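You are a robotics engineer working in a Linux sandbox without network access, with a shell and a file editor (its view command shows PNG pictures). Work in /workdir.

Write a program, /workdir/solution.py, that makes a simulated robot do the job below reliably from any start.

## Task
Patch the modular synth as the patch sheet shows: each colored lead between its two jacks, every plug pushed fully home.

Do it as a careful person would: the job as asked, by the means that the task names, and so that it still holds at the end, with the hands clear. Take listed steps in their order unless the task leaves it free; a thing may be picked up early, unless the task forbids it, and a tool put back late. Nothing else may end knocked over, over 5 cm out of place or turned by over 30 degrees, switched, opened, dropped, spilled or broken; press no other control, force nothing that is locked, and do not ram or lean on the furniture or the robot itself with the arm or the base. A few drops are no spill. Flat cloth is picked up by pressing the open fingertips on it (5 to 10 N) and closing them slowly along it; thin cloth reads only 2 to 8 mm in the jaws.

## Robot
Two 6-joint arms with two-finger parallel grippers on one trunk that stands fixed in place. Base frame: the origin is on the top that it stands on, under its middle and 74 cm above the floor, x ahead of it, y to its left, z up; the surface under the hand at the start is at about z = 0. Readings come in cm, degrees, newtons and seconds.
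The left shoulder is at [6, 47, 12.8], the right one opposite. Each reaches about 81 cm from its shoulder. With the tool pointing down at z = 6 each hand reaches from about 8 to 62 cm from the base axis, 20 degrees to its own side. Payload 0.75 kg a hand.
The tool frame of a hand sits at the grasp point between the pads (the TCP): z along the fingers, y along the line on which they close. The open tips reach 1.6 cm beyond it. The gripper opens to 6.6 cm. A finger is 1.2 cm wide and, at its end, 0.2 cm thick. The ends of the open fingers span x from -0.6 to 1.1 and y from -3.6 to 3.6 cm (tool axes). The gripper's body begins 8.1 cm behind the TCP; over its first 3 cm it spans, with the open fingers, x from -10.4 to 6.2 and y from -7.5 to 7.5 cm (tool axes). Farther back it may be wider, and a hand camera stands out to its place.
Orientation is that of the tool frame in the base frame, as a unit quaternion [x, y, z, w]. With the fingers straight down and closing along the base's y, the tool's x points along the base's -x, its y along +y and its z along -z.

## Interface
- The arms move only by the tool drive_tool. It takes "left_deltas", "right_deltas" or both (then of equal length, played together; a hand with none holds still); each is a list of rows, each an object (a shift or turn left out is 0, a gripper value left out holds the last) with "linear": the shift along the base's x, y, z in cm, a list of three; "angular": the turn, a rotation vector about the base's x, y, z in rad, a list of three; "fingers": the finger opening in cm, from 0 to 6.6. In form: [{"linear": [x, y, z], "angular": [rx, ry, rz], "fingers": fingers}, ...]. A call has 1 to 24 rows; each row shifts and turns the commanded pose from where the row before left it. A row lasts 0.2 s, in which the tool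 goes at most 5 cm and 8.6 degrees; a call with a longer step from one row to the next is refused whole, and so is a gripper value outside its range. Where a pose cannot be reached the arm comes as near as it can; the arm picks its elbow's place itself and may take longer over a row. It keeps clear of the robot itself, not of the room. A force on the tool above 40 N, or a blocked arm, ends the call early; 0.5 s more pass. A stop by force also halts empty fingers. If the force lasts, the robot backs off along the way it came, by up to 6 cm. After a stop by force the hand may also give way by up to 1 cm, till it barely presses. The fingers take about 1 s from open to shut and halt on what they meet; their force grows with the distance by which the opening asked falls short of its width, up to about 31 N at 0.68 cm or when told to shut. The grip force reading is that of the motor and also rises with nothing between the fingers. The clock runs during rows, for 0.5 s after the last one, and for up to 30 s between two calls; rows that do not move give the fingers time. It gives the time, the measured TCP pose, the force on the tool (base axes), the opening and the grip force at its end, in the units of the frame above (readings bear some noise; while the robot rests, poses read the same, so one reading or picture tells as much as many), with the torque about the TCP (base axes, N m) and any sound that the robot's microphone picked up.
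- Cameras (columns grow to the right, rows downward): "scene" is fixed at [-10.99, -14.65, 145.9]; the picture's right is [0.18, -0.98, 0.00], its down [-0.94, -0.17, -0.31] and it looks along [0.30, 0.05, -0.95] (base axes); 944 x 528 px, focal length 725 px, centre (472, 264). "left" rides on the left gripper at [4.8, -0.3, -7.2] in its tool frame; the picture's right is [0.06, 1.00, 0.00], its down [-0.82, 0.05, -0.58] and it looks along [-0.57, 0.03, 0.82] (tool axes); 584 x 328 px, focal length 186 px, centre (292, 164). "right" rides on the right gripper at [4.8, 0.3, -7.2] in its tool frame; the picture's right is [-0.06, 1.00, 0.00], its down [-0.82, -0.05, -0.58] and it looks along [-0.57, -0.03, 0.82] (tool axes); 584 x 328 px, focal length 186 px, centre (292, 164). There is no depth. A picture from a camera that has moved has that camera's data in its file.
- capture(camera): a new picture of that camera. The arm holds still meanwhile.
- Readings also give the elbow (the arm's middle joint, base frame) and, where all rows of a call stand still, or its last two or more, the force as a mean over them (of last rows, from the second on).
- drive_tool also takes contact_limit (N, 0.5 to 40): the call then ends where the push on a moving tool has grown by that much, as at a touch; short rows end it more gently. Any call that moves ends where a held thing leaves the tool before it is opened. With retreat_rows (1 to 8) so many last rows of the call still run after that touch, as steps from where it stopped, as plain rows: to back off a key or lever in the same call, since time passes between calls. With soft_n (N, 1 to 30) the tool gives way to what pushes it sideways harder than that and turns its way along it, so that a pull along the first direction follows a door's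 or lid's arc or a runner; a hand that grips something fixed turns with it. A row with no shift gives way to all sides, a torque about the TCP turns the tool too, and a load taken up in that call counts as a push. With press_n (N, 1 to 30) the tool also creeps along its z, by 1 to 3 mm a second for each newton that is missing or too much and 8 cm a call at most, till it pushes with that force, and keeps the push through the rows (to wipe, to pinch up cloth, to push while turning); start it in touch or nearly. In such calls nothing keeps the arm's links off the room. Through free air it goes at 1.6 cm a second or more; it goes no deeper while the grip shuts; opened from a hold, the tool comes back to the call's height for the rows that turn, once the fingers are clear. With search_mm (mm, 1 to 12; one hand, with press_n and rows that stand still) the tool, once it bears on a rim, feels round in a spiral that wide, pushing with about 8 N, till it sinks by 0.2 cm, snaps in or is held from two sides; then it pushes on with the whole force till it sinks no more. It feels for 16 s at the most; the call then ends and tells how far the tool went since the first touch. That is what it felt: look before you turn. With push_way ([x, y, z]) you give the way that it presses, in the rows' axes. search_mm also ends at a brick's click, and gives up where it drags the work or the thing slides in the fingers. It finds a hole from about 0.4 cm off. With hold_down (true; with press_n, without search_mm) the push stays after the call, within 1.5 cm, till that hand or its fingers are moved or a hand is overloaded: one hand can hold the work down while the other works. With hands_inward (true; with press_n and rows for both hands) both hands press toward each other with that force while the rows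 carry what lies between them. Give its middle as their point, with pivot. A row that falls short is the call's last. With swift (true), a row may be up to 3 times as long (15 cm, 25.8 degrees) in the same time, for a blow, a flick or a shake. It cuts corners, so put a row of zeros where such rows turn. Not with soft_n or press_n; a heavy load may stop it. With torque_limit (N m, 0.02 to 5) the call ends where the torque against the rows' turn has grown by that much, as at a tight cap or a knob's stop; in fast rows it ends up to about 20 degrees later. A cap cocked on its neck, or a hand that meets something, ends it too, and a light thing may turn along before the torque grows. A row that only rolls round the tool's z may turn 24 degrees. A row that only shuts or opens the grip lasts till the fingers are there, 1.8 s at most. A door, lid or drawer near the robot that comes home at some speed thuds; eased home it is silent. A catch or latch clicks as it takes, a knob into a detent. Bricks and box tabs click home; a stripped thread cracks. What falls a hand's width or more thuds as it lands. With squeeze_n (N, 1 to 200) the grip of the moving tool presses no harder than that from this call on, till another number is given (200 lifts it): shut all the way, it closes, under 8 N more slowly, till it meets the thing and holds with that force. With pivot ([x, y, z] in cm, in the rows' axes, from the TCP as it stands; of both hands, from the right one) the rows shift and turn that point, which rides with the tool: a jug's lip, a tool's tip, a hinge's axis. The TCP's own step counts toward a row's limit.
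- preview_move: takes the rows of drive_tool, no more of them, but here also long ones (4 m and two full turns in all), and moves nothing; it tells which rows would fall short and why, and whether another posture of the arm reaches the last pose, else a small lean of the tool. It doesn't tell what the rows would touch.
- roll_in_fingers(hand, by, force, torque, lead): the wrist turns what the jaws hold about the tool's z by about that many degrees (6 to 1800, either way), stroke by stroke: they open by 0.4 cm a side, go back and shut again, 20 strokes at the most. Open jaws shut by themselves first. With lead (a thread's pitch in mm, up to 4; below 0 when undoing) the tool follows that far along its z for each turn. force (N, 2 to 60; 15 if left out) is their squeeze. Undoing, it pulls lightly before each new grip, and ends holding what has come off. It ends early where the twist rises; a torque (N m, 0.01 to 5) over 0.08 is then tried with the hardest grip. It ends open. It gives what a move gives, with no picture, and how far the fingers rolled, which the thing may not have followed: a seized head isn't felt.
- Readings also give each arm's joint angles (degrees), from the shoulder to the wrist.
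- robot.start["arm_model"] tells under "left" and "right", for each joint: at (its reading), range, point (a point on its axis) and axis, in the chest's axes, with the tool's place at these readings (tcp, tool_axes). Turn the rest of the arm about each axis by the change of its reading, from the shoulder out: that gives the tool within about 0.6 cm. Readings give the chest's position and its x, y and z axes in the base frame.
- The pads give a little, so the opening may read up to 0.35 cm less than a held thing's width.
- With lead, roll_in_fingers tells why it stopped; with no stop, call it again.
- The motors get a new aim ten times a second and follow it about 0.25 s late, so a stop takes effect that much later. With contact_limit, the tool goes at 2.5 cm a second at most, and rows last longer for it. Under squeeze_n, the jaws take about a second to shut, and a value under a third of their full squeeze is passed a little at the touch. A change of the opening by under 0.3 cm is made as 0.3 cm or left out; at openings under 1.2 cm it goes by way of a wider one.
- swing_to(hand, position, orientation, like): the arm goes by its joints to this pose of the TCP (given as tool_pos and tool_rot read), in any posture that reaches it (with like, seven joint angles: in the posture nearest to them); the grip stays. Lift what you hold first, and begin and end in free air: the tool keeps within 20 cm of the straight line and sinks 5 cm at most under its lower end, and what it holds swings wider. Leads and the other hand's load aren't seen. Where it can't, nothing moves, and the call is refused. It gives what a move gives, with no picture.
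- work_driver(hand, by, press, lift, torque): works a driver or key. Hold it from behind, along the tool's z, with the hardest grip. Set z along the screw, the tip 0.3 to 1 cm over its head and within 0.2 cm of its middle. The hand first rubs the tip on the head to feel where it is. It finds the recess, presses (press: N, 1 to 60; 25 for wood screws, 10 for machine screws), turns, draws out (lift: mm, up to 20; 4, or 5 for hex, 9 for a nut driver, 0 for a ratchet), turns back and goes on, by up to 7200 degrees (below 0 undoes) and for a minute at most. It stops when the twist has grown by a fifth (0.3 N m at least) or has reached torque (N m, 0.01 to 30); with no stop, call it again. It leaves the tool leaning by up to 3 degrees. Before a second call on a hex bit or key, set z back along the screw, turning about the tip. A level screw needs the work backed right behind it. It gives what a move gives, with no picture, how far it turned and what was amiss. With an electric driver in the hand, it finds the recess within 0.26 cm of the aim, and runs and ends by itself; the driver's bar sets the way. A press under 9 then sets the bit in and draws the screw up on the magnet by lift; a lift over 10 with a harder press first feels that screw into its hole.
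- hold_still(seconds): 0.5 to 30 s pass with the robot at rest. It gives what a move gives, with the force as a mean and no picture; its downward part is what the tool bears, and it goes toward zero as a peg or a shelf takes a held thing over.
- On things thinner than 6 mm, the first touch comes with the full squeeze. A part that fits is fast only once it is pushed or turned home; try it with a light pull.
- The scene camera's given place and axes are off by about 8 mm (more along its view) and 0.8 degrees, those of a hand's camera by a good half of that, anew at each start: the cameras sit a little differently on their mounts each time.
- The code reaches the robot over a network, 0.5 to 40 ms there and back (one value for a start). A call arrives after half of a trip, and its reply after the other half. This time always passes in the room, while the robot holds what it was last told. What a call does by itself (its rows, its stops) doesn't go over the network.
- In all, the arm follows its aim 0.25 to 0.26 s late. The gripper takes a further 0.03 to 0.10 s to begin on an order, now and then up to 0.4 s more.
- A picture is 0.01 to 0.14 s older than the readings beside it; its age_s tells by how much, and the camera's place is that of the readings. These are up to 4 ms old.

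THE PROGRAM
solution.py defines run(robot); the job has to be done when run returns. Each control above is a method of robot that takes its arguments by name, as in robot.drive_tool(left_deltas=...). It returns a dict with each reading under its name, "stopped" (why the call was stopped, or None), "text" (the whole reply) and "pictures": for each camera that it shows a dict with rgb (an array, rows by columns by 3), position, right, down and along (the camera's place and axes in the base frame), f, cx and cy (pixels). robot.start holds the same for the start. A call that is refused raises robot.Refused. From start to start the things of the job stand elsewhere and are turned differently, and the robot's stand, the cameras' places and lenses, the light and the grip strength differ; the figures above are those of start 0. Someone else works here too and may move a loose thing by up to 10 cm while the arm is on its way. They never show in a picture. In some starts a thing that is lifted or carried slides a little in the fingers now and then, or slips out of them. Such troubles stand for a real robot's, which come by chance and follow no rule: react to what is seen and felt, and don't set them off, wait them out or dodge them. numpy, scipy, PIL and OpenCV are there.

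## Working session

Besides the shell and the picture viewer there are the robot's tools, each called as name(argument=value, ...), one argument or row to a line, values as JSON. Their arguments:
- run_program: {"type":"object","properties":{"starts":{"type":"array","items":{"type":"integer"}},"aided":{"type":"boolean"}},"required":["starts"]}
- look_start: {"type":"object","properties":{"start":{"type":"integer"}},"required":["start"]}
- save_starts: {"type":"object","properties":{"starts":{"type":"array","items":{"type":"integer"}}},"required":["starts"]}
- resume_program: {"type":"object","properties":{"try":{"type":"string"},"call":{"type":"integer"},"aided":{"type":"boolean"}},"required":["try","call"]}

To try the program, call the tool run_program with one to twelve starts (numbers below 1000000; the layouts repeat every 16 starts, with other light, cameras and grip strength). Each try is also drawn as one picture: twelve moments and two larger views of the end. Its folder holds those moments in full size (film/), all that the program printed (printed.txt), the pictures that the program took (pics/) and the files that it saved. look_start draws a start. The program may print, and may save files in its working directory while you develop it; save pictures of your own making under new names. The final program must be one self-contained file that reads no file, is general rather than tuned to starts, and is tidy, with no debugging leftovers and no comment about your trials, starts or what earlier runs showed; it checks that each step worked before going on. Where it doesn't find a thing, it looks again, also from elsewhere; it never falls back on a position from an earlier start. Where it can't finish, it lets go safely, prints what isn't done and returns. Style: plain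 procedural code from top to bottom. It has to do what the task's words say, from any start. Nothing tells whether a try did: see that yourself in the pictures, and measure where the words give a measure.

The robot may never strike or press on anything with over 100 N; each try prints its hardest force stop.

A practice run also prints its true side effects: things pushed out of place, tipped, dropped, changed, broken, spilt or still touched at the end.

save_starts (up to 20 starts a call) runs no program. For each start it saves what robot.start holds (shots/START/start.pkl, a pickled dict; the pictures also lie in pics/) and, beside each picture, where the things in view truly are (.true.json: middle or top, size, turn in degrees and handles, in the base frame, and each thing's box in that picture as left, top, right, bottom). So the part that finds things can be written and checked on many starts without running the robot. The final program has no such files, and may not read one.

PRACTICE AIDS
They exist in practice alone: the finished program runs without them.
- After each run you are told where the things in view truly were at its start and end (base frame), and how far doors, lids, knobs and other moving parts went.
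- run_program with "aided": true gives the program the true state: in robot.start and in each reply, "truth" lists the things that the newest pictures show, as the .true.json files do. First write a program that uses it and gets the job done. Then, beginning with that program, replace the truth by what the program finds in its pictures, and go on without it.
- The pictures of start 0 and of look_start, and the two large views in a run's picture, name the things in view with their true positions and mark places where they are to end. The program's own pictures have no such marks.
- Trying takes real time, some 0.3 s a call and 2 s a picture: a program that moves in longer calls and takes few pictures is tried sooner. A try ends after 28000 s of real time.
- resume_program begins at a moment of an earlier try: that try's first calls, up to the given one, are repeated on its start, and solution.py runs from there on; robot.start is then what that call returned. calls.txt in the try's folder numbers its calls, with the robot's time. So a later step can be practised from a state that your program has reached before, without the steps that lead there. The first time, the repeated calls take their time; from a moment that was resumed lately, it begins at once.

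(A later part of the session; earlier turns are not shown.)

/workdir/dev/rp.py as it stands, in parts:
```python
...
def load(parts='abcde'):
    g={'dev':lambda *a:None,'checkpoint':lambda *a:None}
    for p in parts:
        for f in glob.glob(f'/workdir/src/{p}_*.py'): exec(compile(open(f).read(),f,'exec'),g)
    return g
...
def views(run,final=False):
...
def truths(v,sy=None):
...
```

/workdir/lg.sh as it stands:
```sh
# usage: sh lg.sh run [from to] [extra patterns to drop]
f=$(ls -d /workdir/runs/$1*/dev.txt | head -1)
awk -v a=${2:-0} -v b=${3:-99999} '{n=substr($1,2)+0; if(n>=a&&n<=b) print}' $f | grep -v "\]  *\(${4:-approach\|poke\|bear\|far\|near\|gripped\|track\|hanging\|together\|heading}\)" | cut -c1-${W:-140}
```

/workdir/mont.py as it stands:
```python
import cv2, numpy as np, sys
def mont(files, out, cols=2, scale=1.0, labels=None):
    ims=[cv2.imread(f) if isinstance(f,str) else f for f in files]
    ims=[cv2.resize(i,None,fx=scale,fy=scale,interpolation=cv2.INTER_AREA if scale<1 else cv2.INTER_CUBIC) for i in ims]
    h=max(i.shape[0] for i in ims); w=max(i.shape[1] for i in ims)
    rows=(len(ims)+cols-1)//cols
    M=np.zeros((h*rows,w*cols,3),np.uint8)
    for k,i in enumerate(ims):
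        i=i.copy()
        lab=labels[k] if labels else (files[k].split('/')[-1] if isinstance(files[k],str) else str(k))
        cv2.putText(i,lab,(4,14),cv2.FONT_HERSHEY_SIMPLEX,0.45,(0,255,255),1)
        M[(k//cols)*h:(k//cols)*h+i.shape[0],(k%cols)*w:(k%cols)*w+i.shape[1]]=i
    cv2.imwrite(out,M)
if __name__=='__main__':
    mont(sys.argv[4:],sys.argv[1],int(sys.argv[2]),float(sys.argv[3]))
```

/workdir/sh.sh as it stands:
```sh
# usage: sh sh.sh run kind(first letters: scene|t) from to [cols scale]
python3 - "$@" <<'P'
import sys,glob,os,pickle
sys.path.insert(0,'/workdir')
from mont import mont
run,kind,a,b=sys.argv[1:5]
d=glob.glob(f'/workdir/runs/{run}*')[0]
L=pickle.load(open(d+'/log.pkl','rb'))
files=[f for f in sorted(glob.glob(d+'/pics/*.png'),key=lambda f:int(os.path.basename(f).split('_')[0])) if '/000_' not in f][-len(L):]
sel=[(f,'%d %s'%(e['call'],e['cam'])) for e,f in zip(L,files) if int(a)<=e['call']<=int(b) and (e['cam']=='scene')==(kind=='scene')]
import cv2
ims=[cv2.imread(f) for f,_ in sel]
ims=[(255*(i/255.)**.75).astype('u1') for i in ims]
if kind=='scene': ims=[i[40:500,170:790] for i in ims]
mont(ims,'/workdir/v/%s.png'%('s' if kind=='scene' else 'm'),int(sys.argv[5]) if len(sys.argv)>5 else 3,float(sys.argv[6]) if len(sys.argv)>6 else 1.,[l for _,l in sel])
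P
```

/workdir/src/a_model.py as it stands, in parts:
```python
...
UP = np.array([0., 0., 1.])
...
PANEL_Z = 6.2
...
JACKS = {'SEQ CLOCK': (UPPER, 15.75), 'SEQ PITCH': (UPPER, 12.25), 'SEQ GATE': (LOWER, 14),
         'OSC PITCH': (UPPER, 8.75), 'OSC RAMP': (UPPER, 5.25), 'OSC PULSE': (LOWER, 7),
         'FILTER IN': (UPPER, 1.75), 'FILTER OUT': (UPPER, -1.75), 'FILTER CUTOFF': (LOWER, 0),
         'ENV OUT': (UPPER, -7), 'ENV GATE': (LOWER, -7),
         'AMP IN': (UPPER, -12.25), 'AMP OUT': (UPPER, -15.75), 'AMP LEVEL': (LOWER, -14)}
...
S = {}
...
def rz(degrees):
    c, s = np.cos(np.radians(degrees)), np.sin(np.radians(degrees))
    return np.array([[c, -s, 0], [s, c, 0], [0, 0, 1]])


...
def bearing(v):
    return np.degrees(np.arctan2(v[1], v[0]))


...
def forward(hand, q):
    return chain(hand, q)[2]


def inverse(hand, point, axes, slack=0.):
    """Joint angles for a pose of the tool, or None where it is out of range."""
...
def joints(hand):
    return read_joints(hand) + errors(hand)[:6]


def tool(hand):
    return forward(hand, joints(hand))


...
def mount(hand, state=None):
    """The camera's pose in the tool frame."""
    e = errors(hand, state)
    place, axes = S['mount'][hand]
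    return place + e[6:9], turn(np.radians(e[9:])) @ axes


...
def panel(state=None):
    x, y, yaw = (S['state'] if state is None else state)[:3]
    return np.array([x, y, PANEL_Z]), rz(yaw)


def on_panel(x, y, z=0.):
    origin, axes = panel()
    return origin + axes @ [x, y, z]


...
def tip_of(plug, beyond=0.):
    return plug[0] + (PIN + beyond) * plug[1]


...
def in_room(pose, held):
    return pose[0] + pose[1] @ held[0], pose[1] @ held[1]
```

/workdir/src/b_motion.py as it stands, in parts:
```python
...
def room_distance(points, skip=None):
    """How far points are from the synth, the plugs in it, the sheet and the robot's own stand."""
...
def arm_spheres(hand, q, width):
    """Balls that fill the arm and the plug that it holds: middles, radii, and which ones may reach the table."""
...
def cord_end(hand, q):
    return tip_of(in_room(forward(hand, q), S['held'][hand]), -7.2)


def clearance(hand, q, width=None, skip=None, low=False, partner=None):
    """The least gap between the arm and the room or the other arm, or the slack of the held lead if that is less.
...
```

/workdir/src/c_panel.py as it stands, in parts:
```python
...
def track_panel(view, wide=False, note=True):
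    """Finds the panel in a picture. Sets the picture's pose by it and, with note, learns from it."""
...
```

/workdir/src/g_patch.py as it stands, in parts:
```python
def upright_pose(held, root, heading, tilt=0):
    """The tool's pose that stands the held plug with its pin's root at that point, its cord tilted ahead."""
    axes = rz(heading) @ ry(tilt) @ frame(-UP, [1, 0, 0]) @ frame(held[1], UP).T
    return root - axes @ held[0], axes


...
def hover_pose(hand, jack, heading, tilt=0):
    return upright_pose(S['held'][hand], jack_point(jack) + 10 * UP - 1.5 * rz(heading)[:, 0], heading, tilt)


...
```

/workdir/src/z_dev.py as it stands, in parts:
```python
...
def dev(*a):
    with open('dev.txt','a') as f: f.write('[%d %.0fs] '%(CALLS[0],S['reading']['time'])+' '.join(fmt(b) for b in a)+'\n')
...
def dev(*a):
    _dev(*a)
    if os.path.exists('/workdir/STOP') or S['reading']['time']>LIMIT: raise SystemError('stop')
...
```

```bash
cd /workdir; cat > t29.py <<'E'
import sys,re,glob
# compact summary of pokes
for run in sys.argv[1:]:
  for f in sorted(glob.glob(f'runs/{run}*/dev.txt')):
    print(f)
    L=open(f).read().split('\n'); cur=None; out=[]
    for l in L:
        m=re.match(r'\[(\d+) (\d+)s\]\s+(.*)',l)
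        if not m: continue
        t=m.group(3)
        if t.startswith('heading'): jack=' '.join(t.split()[1:4])
        if t.startswith('in hand'): ih=t[8:]; na=0
        if t.startswith('approach'): ap=t[9:]; na+=1
        if t.startswith('poke'):
            v=[float(x) for x in re.findall(r'-?\d+\.\d*',t)]
            if cur is None: cur=[m.group(1),jack,re.sub(r'\s+',' ',ih),na//4,ap,[]]
            cur[5].append(v)
        elif cur and not t.startswith('>>'):
            P=cur[5]; near=min(P,key=lambda p:abs(p[2]-0.05))
            print(cur[0],cur[1],cur[2].split(' ',1)[1],'n',cur[3],'at rim %.2f %.2f'%tuple(near[:2]),'end %.2f F %.0f'%(P[-1][2],P[-1][5]),'' if P[-1][2]<-.6 else 'MISS'); cur=None
E
python3 t29.py 025
```

```text
runs/025_start0/dev.txt
80 right AMP IN [-0. -0. 0.91] 36.36 -0.00 1.00 1.24 n 1 at rim -0.05 -0.01 end -1.57 F 7 
117 left FILTER OUT [-0.07 0. 1.22] 31.89 0.01 1.00 1.23 n 3 at rim -0.09 0.13 end -1.04 F 5 
226 right OSC PITCH [0.17 0.02 0.95] 37.07 -0.01 1.00 1.23 n 2 at rim -0.06 0.16 end -0.14 F 7 MISS
244 right OSC PITCH [ 0.11 -0.04 1.05] 36.13 0.01 1.00 1.23 n 1 at rim 0.04 -0.07 end -1.09 F 6 
274 left SEQ PITCH [-0.08 -0.03 1.12] 33.99 0.01 1.00 1.24 n 1 at rim 0.02 0.03 end -0.17 F 7 MISS
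301 left SEQ PITCH [-0.12 -0.02 1.17] 30.98 0.01 1.00 1.24 n 3 at rim 0.01 0.03 end -1.09 F 6 
419 left OSC RAMP [0.03 0.01 1.01] 35.35 -0.00 1.00 1.24 n 1 at rim 0.09 -0.01 end -1.15 F 7 
449 right FILTER IN [-0.01 -0.01 1.12] 31.51 -0.00 1.00 1.25 n 1 at rim -0.06 0.04 end -0.22 F 7 MISS
471 right FILTER IN [-0. -0.01 1.14] 32.32 -0.00 1.00 1.24 n 2 at rim -0.04 0.04 end -1.26 F 6 
571 right AMP LEVEL [0.2 0.02 0.86] 36.64 -0.01 1.00 1.24 n 1 at rim -0.08 0.14 end -0.14 F 12 MISS
588 right AMP LEVEL [0.15 0.04 0.95] 30.87 -0.02 1.00 1.24 n 1 at rim 0.00 0.01 end -0.12 F 10 MISS
605 right AMP LEVEL [0.15 0.01 0.93] 30.23 -0.01 0.99 1.24 n 1 at rim -0.06 0.03 end -0.08 F 8 MISS
621 right AMP LEVEL [0.15 0.03 0.95] 29.79 -0.01 1.00 1.24 n 1 at rim -0.03 0.01 end -1.51 F 7 
661 left ENV OUT [0.1 0.01 1.33] 28.43 0.00 1.00 1.24 n 4 at rim 0.32 0.35 end 0.01 F 8 MISS
692 left ENV OUT [0.12 0.05 1.27] 26.96 -0.01 1.00 1.23 n 4 at rim -0.13 0.23 end -1.17 F 4 
runs/025_start5/dev.txt
87 right AMP IN [-0.02 -0.01 0.84] 34.77 -0.01 0.98 1.26 n 1 at rim 0.00 -0.01 end -1.50 F 6 
128 left FILTER OUT [0.07 0.01 1.22] 30.53 0.00 1.00 1.22 n 4 at rim -0.01 0.13 end -1.08 F 6 
225 right OSC PITCH [ 0.24 -0.04 0.54] 39.69 0.01 1.00 1.26 n 1 at rim 0.14 -0.08 end -1.02 F 7 
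255 left SEQ PITCH [0.11 0.05 0.91] 33.02 -0.02 1.00 1.22 n 1 at rim 0.10 -0.09 end -0.08 F 7 MISS
273 left SEQ PITCH [ 0.14 -0.01 0.81] 32.52 0.01 1.00 1.22 n 1 at rim -0.01 -0.06 end -0.16 F 7 MISS
290 left SEQ PITCH [ 0.09 -0.01 0.94] 30.56 0.01 1.00 1.22 n 1 at rim -0.08 -0.07 end -0.00 F 6 MISS
307 left SEQ PITCH [ 0.04 -0. 1.12] 28.40 0.01 1.00 1.22 n 1 at rim -0.04 0.03 end -1.29 F 6 
422 left OSC RAMP [-0.07 0.02 0.94] 28.76 -0.01 1.00 1.26 n 2 at rim 0.15 0.18 end -1.29 F 4 
455 right FILTER IN [ 0. -0.09 0.98] 33.24 0.03 1.00 1.22 n 2 at rim 0.09 -0.06 end -0.15 F 6 MISS
477 right FILTER IN [-0.03 -0.06 1.05] 32.55 0.02 1.00 1.22 n 2 at rim 0.11 0.03 end -0.14 F 7 MISS
508 right FILTER IN [-0.09 -0.09 1.19] 31.30 0.03 1.00 1.22 n 4 at rim 0.13 -0.33 end -0.03 F 6 MISS
525 right FILTER IN [-0.09 -0.09 1.2 ] 31.44 0.03 1.00 1.22 n 1 at rim -0.13 0.04 end -1.02 F 7 
624 right AMP LEVEL [-0.34 0.01 1.49] 31.47 -0.01 1.00 1.18 n 1 at rim 0.01 0.06 end -0.97 F 10 
656 left ENV OUT [ 0.09 -0.02 0.87] 36.13 -0.00 1.00 1.22 n 2 at rim 0.07 -0.00 end -0.07 F 6 MISS
675 left ENV OUT [ 0.06 -0.01 0.89] 35.26 0.01 1.00 1.22 n 1 at rim -0.04 0.01 end -1.11 F 6 
782 left SEQ GATE [0.03 0.01 0.82] 36.50 -0.00 1.00 1.26 n 2 at rim 0.12 -0.00 end -0.18 F 9 MISS
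801 left SEQ GATE [-0.03 0.02 0.89] 32.80 -0.00 1.00 1.26 n 1 at rim -0.06 -0.13 end -1.49 F 4 
829 right ENV GATE [-0.03 -0.02 1.09] 31.38 0.00 1.00 1.22 n 1 at rim -0.04 0.01 end -1.34 F 6 
```

```bash
cd /workdir; cat > t30.py <<'E'
from dev.rp import *
import pickle,re
for run in sys.argv[1:]:
  d=glob.glob(f'runs/{run}*')[0]
  pk={}; cur=None
  for l in open(d+'/dev.txt'):
    m=re.match(r'\[(\d+) (\d+)s\]\s+(.*)',l)
    if m.group(3).startswith('heading'): jack=' '.join(m.group(3).split()[2:4])
    if m.group(3).startswith('poke'):
        if cur is None: cur=int(m.group(1))
        v=[float(x) for x in re.findall(r'-?\d+\.\d*',m.group(3))]
        pk[cur]=(jack,v[2])
    elif not m.group(3).startswith('>>'): cur=None
  for v in views(run):
    if v['truth']: T=truths(v)
    if v['call'] not in pk: continue
    h=v['hand']; held=v['log']['held'][h]; jack,dep=pk[v['call']]
    kin=in_room(tool(h),held)
    ok=track_panel(v,note=False)
    place,ax=v['pose']; mp,ma=mount(h); R=ax@ma.T; tp=place-R@mp
    root,way=in_room((tp,R),held)
    t=min([x for x in T if x[0]==S['colour']],key=lambda x:np.linalg.norm(x[1]-root))
    sy=S['tsy']; o,A=panel()
    loc=rz(-(sy['yaw']+90))@(t[1]-[*S['state'][:2],0]); est=A.T@(root-o)+[0,0,PANEL_Z]
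    hd=rz(-(bearing(R[:,2])-S['state'][2]))
    J=np.r_[JACKS[jack],PANEL_Z]
    print(v['call'],h[0],jack,ok,'root true-jack',hd@(loc-J),'true-est',hd@(loc-est),'seen-kin tip',(hd@A.T@(tip_of((root,way))-tip_of(kin))),'tilt est %.0f true %d'%(np.degrees(np.arccos(-way[2])),t[3]),'MISS' if dep>-.6 else '')
E
python3 t30.py 025_start0 025_start5
```

```text
80 r AMP IN True root true-jack [-0.19  0.07  3.5 ] true-est [-0.08 -0.03  0.05] seen-kin tip [-0.07  0.06 -0.04] tilt est 0 true 0 
117 l FILTER OUT True root true-jack [-0.15  0.06  3.3 ] true-est [-0.04 -0.05  0.03] seen-kin tip [-0.05 -0.02 -0.01] tilt est 0 true 2 
226 r OSC PITCH True root true-jack [0.18 0.16 3.5 ] true-est [ 0.2   0.02 -0.02] seen-kin tip [0.03 0.03 0.06] tilt est 0 true 2 MISS
244 r OSC PITCH True root true-jack [ 0.06 -0.03  3.6 ] true-est [0.04 0.01 0.04] seen-kin tip [-0.03  0.02 -0.  ] tilt est 0 true 0 
274 l SEQ PITCH True root true-jack [0.17 0.   3.4 ] true-est [ 0.1  -0.01 -0.05] seen-kin tip [0.01 0.02 0.02] tilt est 0 true 0 MISS
301 l SEQ PITCH True root true-jack [ 0.08 -0.04  3.4 ] true-est [ 0.1  -0.01 -0.04] seen-kin tip [0.01 0.05 0.02] tilt est 0 true 1 
419 l OSC RAMP True root true-jack [-0.16  0.08  3.6 ] true-est [-0.17 -0.    0.04] seen-kin tip [ 0.03  0.07 -0.03] tilt est 0 true 2 
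449 r FILTER IN True root true-jack [-0.04  0.17  3.5 ] true-est [0.04 0.03 0.02] seen-kin tip [-0.03  0.04  0.01] tilt est 0 true 2 MISS
471 r FILTER IN True root true-jack [-0.03  0.07  3.5 ] true-est [0.01 0.02 0.01] seen-kin tip [-0.08  0.07 -0.02] tilt est 0 true 1 
571 r AMP LEVEL True root true-jack [-0.05  0.08  3.5 ] true-est [-0.03  0.01  0.05] seen-kin tip [-0.04  0.1  -0.03] tilt est 0 true 0 MISS
588 r AMP LEVEL True root true-jack [-0.05  0.08  3.5 ] true-est [-0.02  0.03  0.04] seen-kin tip [-0.06  0.08 -0.02] tilt est 0 true 1 MISS
605 r AMP LEVEL True root true-jack [0.15 0.07 3.4 ] true-est [ 0.04  0.02 -0.02] seen-kin tip [-0.05  0.1  -0.02] tilt est 0 true 1 MISS
621 r AMP LEVEL True root true-jack [-0.25  0.1   3.3 ] true-est [ 0.05  0.   -0.03] seen-kin tip [-0.07  0.07 -0.03] tilt est 0 true 1 
661 l ENV OUT True root true-jack [0.03 0.35 3.2 ] true-est [ 0.   -0.03 -0.02] seen-kin tip [ 0.02 -0.    0.02] tilt est 0 true 1 MISS
692 l ENV OUT True root true-jack [-0.13  0.02  3.  ] true-est [ 0.07 -0.08 -0.06] seen-kin tip [ 0.01 -0.01 -0.03] tilt est 1 true 1 
87 r AMP IN True root true-jack [-0.27  0.14  3.5 ] true-est [-0.26  0.05  0.05] seen-kin tip [-0.06  0.02  0.  ] tilt est 0 true 3 
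128 l FILTER OUT True root true-jack [-0.13  0.1   3.4 ] true-est [-0.02  0.02  0.02] seen-kin tip [-0.01 -0.01  0.02] tilt est 0 true 2 
225 r OSC PITCH True root true-jack [ 0.34 -0.03  3.5 ] true-est [ 0.31 -0.01 -0.01] seen-kin tip [-0.02 -0.03 -0.09] tilt est 0 true 2 
255 l SEQ PITCH True root true-jack [0.29 0.05 3.6 ] true-est [ 0.23  0.04 -0.03] seen-kin tip [ 0.   -0.03  0.01] tilt est 0 true 1 MISS
273 l SEQ PITCH True root true-jack [ 0.34 -0.03  3.4 ] true-est [ 0.32  0.07 -0.04] seen-kin tip [ 0.01 -0.04  0.05] tilt est 0 true 1 MISS
290 l SEQ PITCH True root true-jack [ 0.34 -0.03  3.4 ] true-est [0.17 0.03 0.  ] seen-kin tip [ 0.01  0.   -0.03] tilt est 0 true 0 MISS
307 l SEQ PITCH True root true-jack [-0.15  0.02  3.5 ] true-est [ 0.09 -0.02  0.01] seen-kin tip [-0.   -0.   -0.04] tilt est 0 true 2 
422 l OSC RAMP True root true-jack [0.06 0.15 3.5 ] true-est [ 0.02 -0.01  0.01] seen-kin tip [0.03 0.03 0.01] tilt est 0 true 1 
455 r FILTER IN True root true-jack [0.17 0.02 3.4 ] true-est [0.09 0.03 0.05] seen-kin tip [-0.01 -0.02  0.01] tilt est 0 true 1 MISS
477 r FILTER IN True root true-jack [0.17 0.02 3.6 ] true-est [ 0.1  -0.01  0.04] seen-kin tip [-0.03  0.01 -0.03] tilt est 0 true 2 MISS
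508 r FILTER IN True root true-jack [ 0.23 -0.27  3.3 ] true-est [-0.1  -0.01  0.01] seen-kin tip [-0.05 -0.01 -0.05] tilt est 1 true 3 MISS
525 r FILTER IN True root true-jack [-0.34  0.02  3.5 ] true-est [-0.03  0.02  0.04] seen-kin tip [-0.02  0.01  0.03] tilt est 0 true 3 
624 r AMP LEVEL True root true-jack [-0.07  0.06  3.6 ] true-est [-0.02 -0.01  0.02] seen-kin tip [0.01 0.02 0.03] tilt est 0 true 1 
656 l ENV OUT True root true-jack [0.16 0.09 3.5 ] true-est [0.08 0.05 0.01] seen-kin tip [ 0.01  0.06 -0.01] tilt est 0 true 0 MISS
675 l ENV OUT True root true-jack [-0.01 -0.01  3.4 ] true-est [ 0.08 -0.06 -0.04] seen-kin tip [-0.02 -0.02  0.03] tilt est 0 true 1 
782 l SEQ GATE True root true-jack [0.08 0.1  3.5 ] true-est [0.04 0.06 0.04] seen-kin tip [ 0.02 -0.01  0.02] tilt est 0 true 1 MISS
801 l SEQ GATE True root true-jack [-0.01  0.05  3.4 ] true-est [0.06 0.06 0.07] seen-kin tip [-0.01  0.07 -0.05] tilt est 0 true 2 
829 r ENV GATE True root true-jack [-0.2   0.13  3.5 ] true-est [-0.09  0.08  0.02] seen-kin tip [-0.04  0.03  0.  ] tilt est 0 true 2 
```

```bash
cd /workdir; W=160 sh lg.sh 025_start0 746 756 'track\|hang'; cat > t31.py <<'E'
from dev.rp import *
import pickle
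V=[v for v in views('025_start0') if v['call']<=798]
ck=pickle.load(open('runs/025_start0/ck/0799.pkl','rb')); S.update(ck)
L=pickle.load(open('runs/025_start0/log.pkl','rb'))
S['reading']=[e for e in L if e['call']<=799][-1]['reading']
print(tool('left')[0],tool('right')[0],joints('left'),joints('right'))
hand,other,jack,heading='right','left','ENV GATE',5.59
q0=inverse(hand,tool(hand)[0]+max(17-tool(hand)[0][2],0)*UP,tool(hand)[1]); print(q0)
g=[inverse(hand,*hover_pose(hand,jack,heading,t)) for t in (35,25,12,0)]; print(g)
g=[x for x in g if x is not None][0]
w=inverse(other,*upright_pose(S['held'][other],on_panel(-3,JACKS[jack][1]+17,13),S['state'][2]-30,35))
for t in np.linspace(0,1,13):
    a=q0+(g-q0)*t; b=joints(other)+(w-joints(other))*t
    m,r,e=arm_spheres(hand,a,1.2); k=(room_distance(m)-r).argmin()
    print('%.2f'%t,forward(hand,a)[0],forward(other,b)[0],'%.1f %.1f'%(clearance(hand,a,partner=b),clearance(other,b,partner=a)),'room %.1f ball %d'%((room_distance(m)-r).min(),k),m[k],'cord %.1f'%np.linalg.norm(cord_end(hand,a)-cord_end(other,b)))
E
python3 t31.py; sh sh.sh 025_start0 scene 740 821 3 1
```

```text
[746 897s] search green right [ 24.71 -53.38   0.  ] ((60.00 right [ 23.89 -49.63   0.8 ]) (0.00 right [ 24.96 -53.5    0.67]))
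[746 897s] pick right ([ 24.96 -53.5    0.67] [-0.96 -0.28  0.01]) (0.00 35 [0. 0. 1.])
[748 900s]    far ([ 24.97 -53.57   0.71] [-0.96 -0.29 -0.02]) 0.99
[750 902s]    near ([ 24.98 -53.55   0.82] [-0.96 -0.29 -0.06]) 1.00
[752 905s]    gripped 1.24
[754 906s]    in hand right [-0.4  -0.1   2.99] 17.99 0.02 1.00 1.24
[754 906s] == checkpoint green ['right'] ['SEQ GATE', 'ENV GATE']
[755 912s] dangle right [ 13.6  -20.28   5.  ]
[19.42 13.   41.4 ] [18.55  5.59 13.8 ] [ 60.6   -4.38  61.79  14.73 100.26 -27.69] [  73.46   19.06  121.95  168.11   45.6  -163.17]
[  73.46   14.31  120.95  166.75   39.99 -161.33]
[array([ 69.21,  -3.97, 104.47, -16.77,  72.1 ,  69.48]), array([ 75.08,  -6.14, 109.39, -27.99,  68.78,  79.66]), array([ 82.63,  -7.09, 115.53, -43.52,  67.76,  94.55]), array([ 88.88,  -5.84, 120.7 , -57.26,  70.22, 108.45])]
0.00 [18.55  5.59 17.  ] [19.42 13.   41.4 ] 7.7 9.4 room 7.7 ball 4 [11.73 -3.2  18.92] cord 24.6
0.08 [15.36  6.09 19.4 ] [20.61 11.68 40.02] 6.6 12.9 room 6.6 ball 4 [10.36 -3.79 21.6 ] cord 21.1
0.17 [12.1   5.82 20.97] [21.77 10.4  38.57] 6.0 12.8 room 6.0 ball 4 [ 9.19 -4.71 23.81] cord 19.6
0.25 [ 9.08  4.84 21.63] [22.89  9.19 37.06] 5.4 10.3 room 5.4 ball 2 [ 8.79  0.95 22.95] cord 20.1
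0.33 [ 6.64  3.27 21.44] [23.97  8.02 35.5 ] 2.7 8.5 room 2.7 ball 22 [ 2.96  4.88 18.05] cord 21.8
0.42 [ 5.08  1.24 20.51] [25.02  6.91 33.89] -0.8 7.7 room -0.8 ball 22 [ 1.1   1.82 17.14] cord 23.7
0.50 [ 4.62 -1.09 19.1 ] [26.02  5.86 32.23] -1.5 7.8 room -1.5 ball 22 [ 0.57 -1.45 15.77] cord 25.2
0.58 [ 5.38 -3.58 17.5 ] [26.98  4.85 30.53] 1.6 7.9 room 1.6 ball 22 [ 1.39 -4.65 14.24] cord 25.8
0.67 [ 7.38 -6.09 16.07] [27.9   3.91 28.79] 5.1 7.6 room 5.1 ball 22 [ 3.5  -7.56 12.85] cord 25.3
0.75 [10.51 -8.53 15.18] [28.77  3.02 27.02] 6.5 6.5 room 8.8 ball 4 [10.43 -7.99 26.46] cord 23.6
0.83 [ 14.55 -10.86  15.16] [29.6   2.18 25.21] 5.6 5.6 room 9.9 ball 10 [ 14.73 -11.36  13.99] cord 21.1
0.92 [ 19.16 -13.06  16.27] [30.37  1.39 23.37] 6.3 6.3 room 7.6 ball 22 [ 16.07 -13.89  12.1 ] cord 18.2
1.00 [ 23.95 -15.17  18.66] [31.11  0.66 21.51] 4.4 4.4 room 7.1 ball 22 [ 21.72 -15.34  13.91] cord 16.4
```

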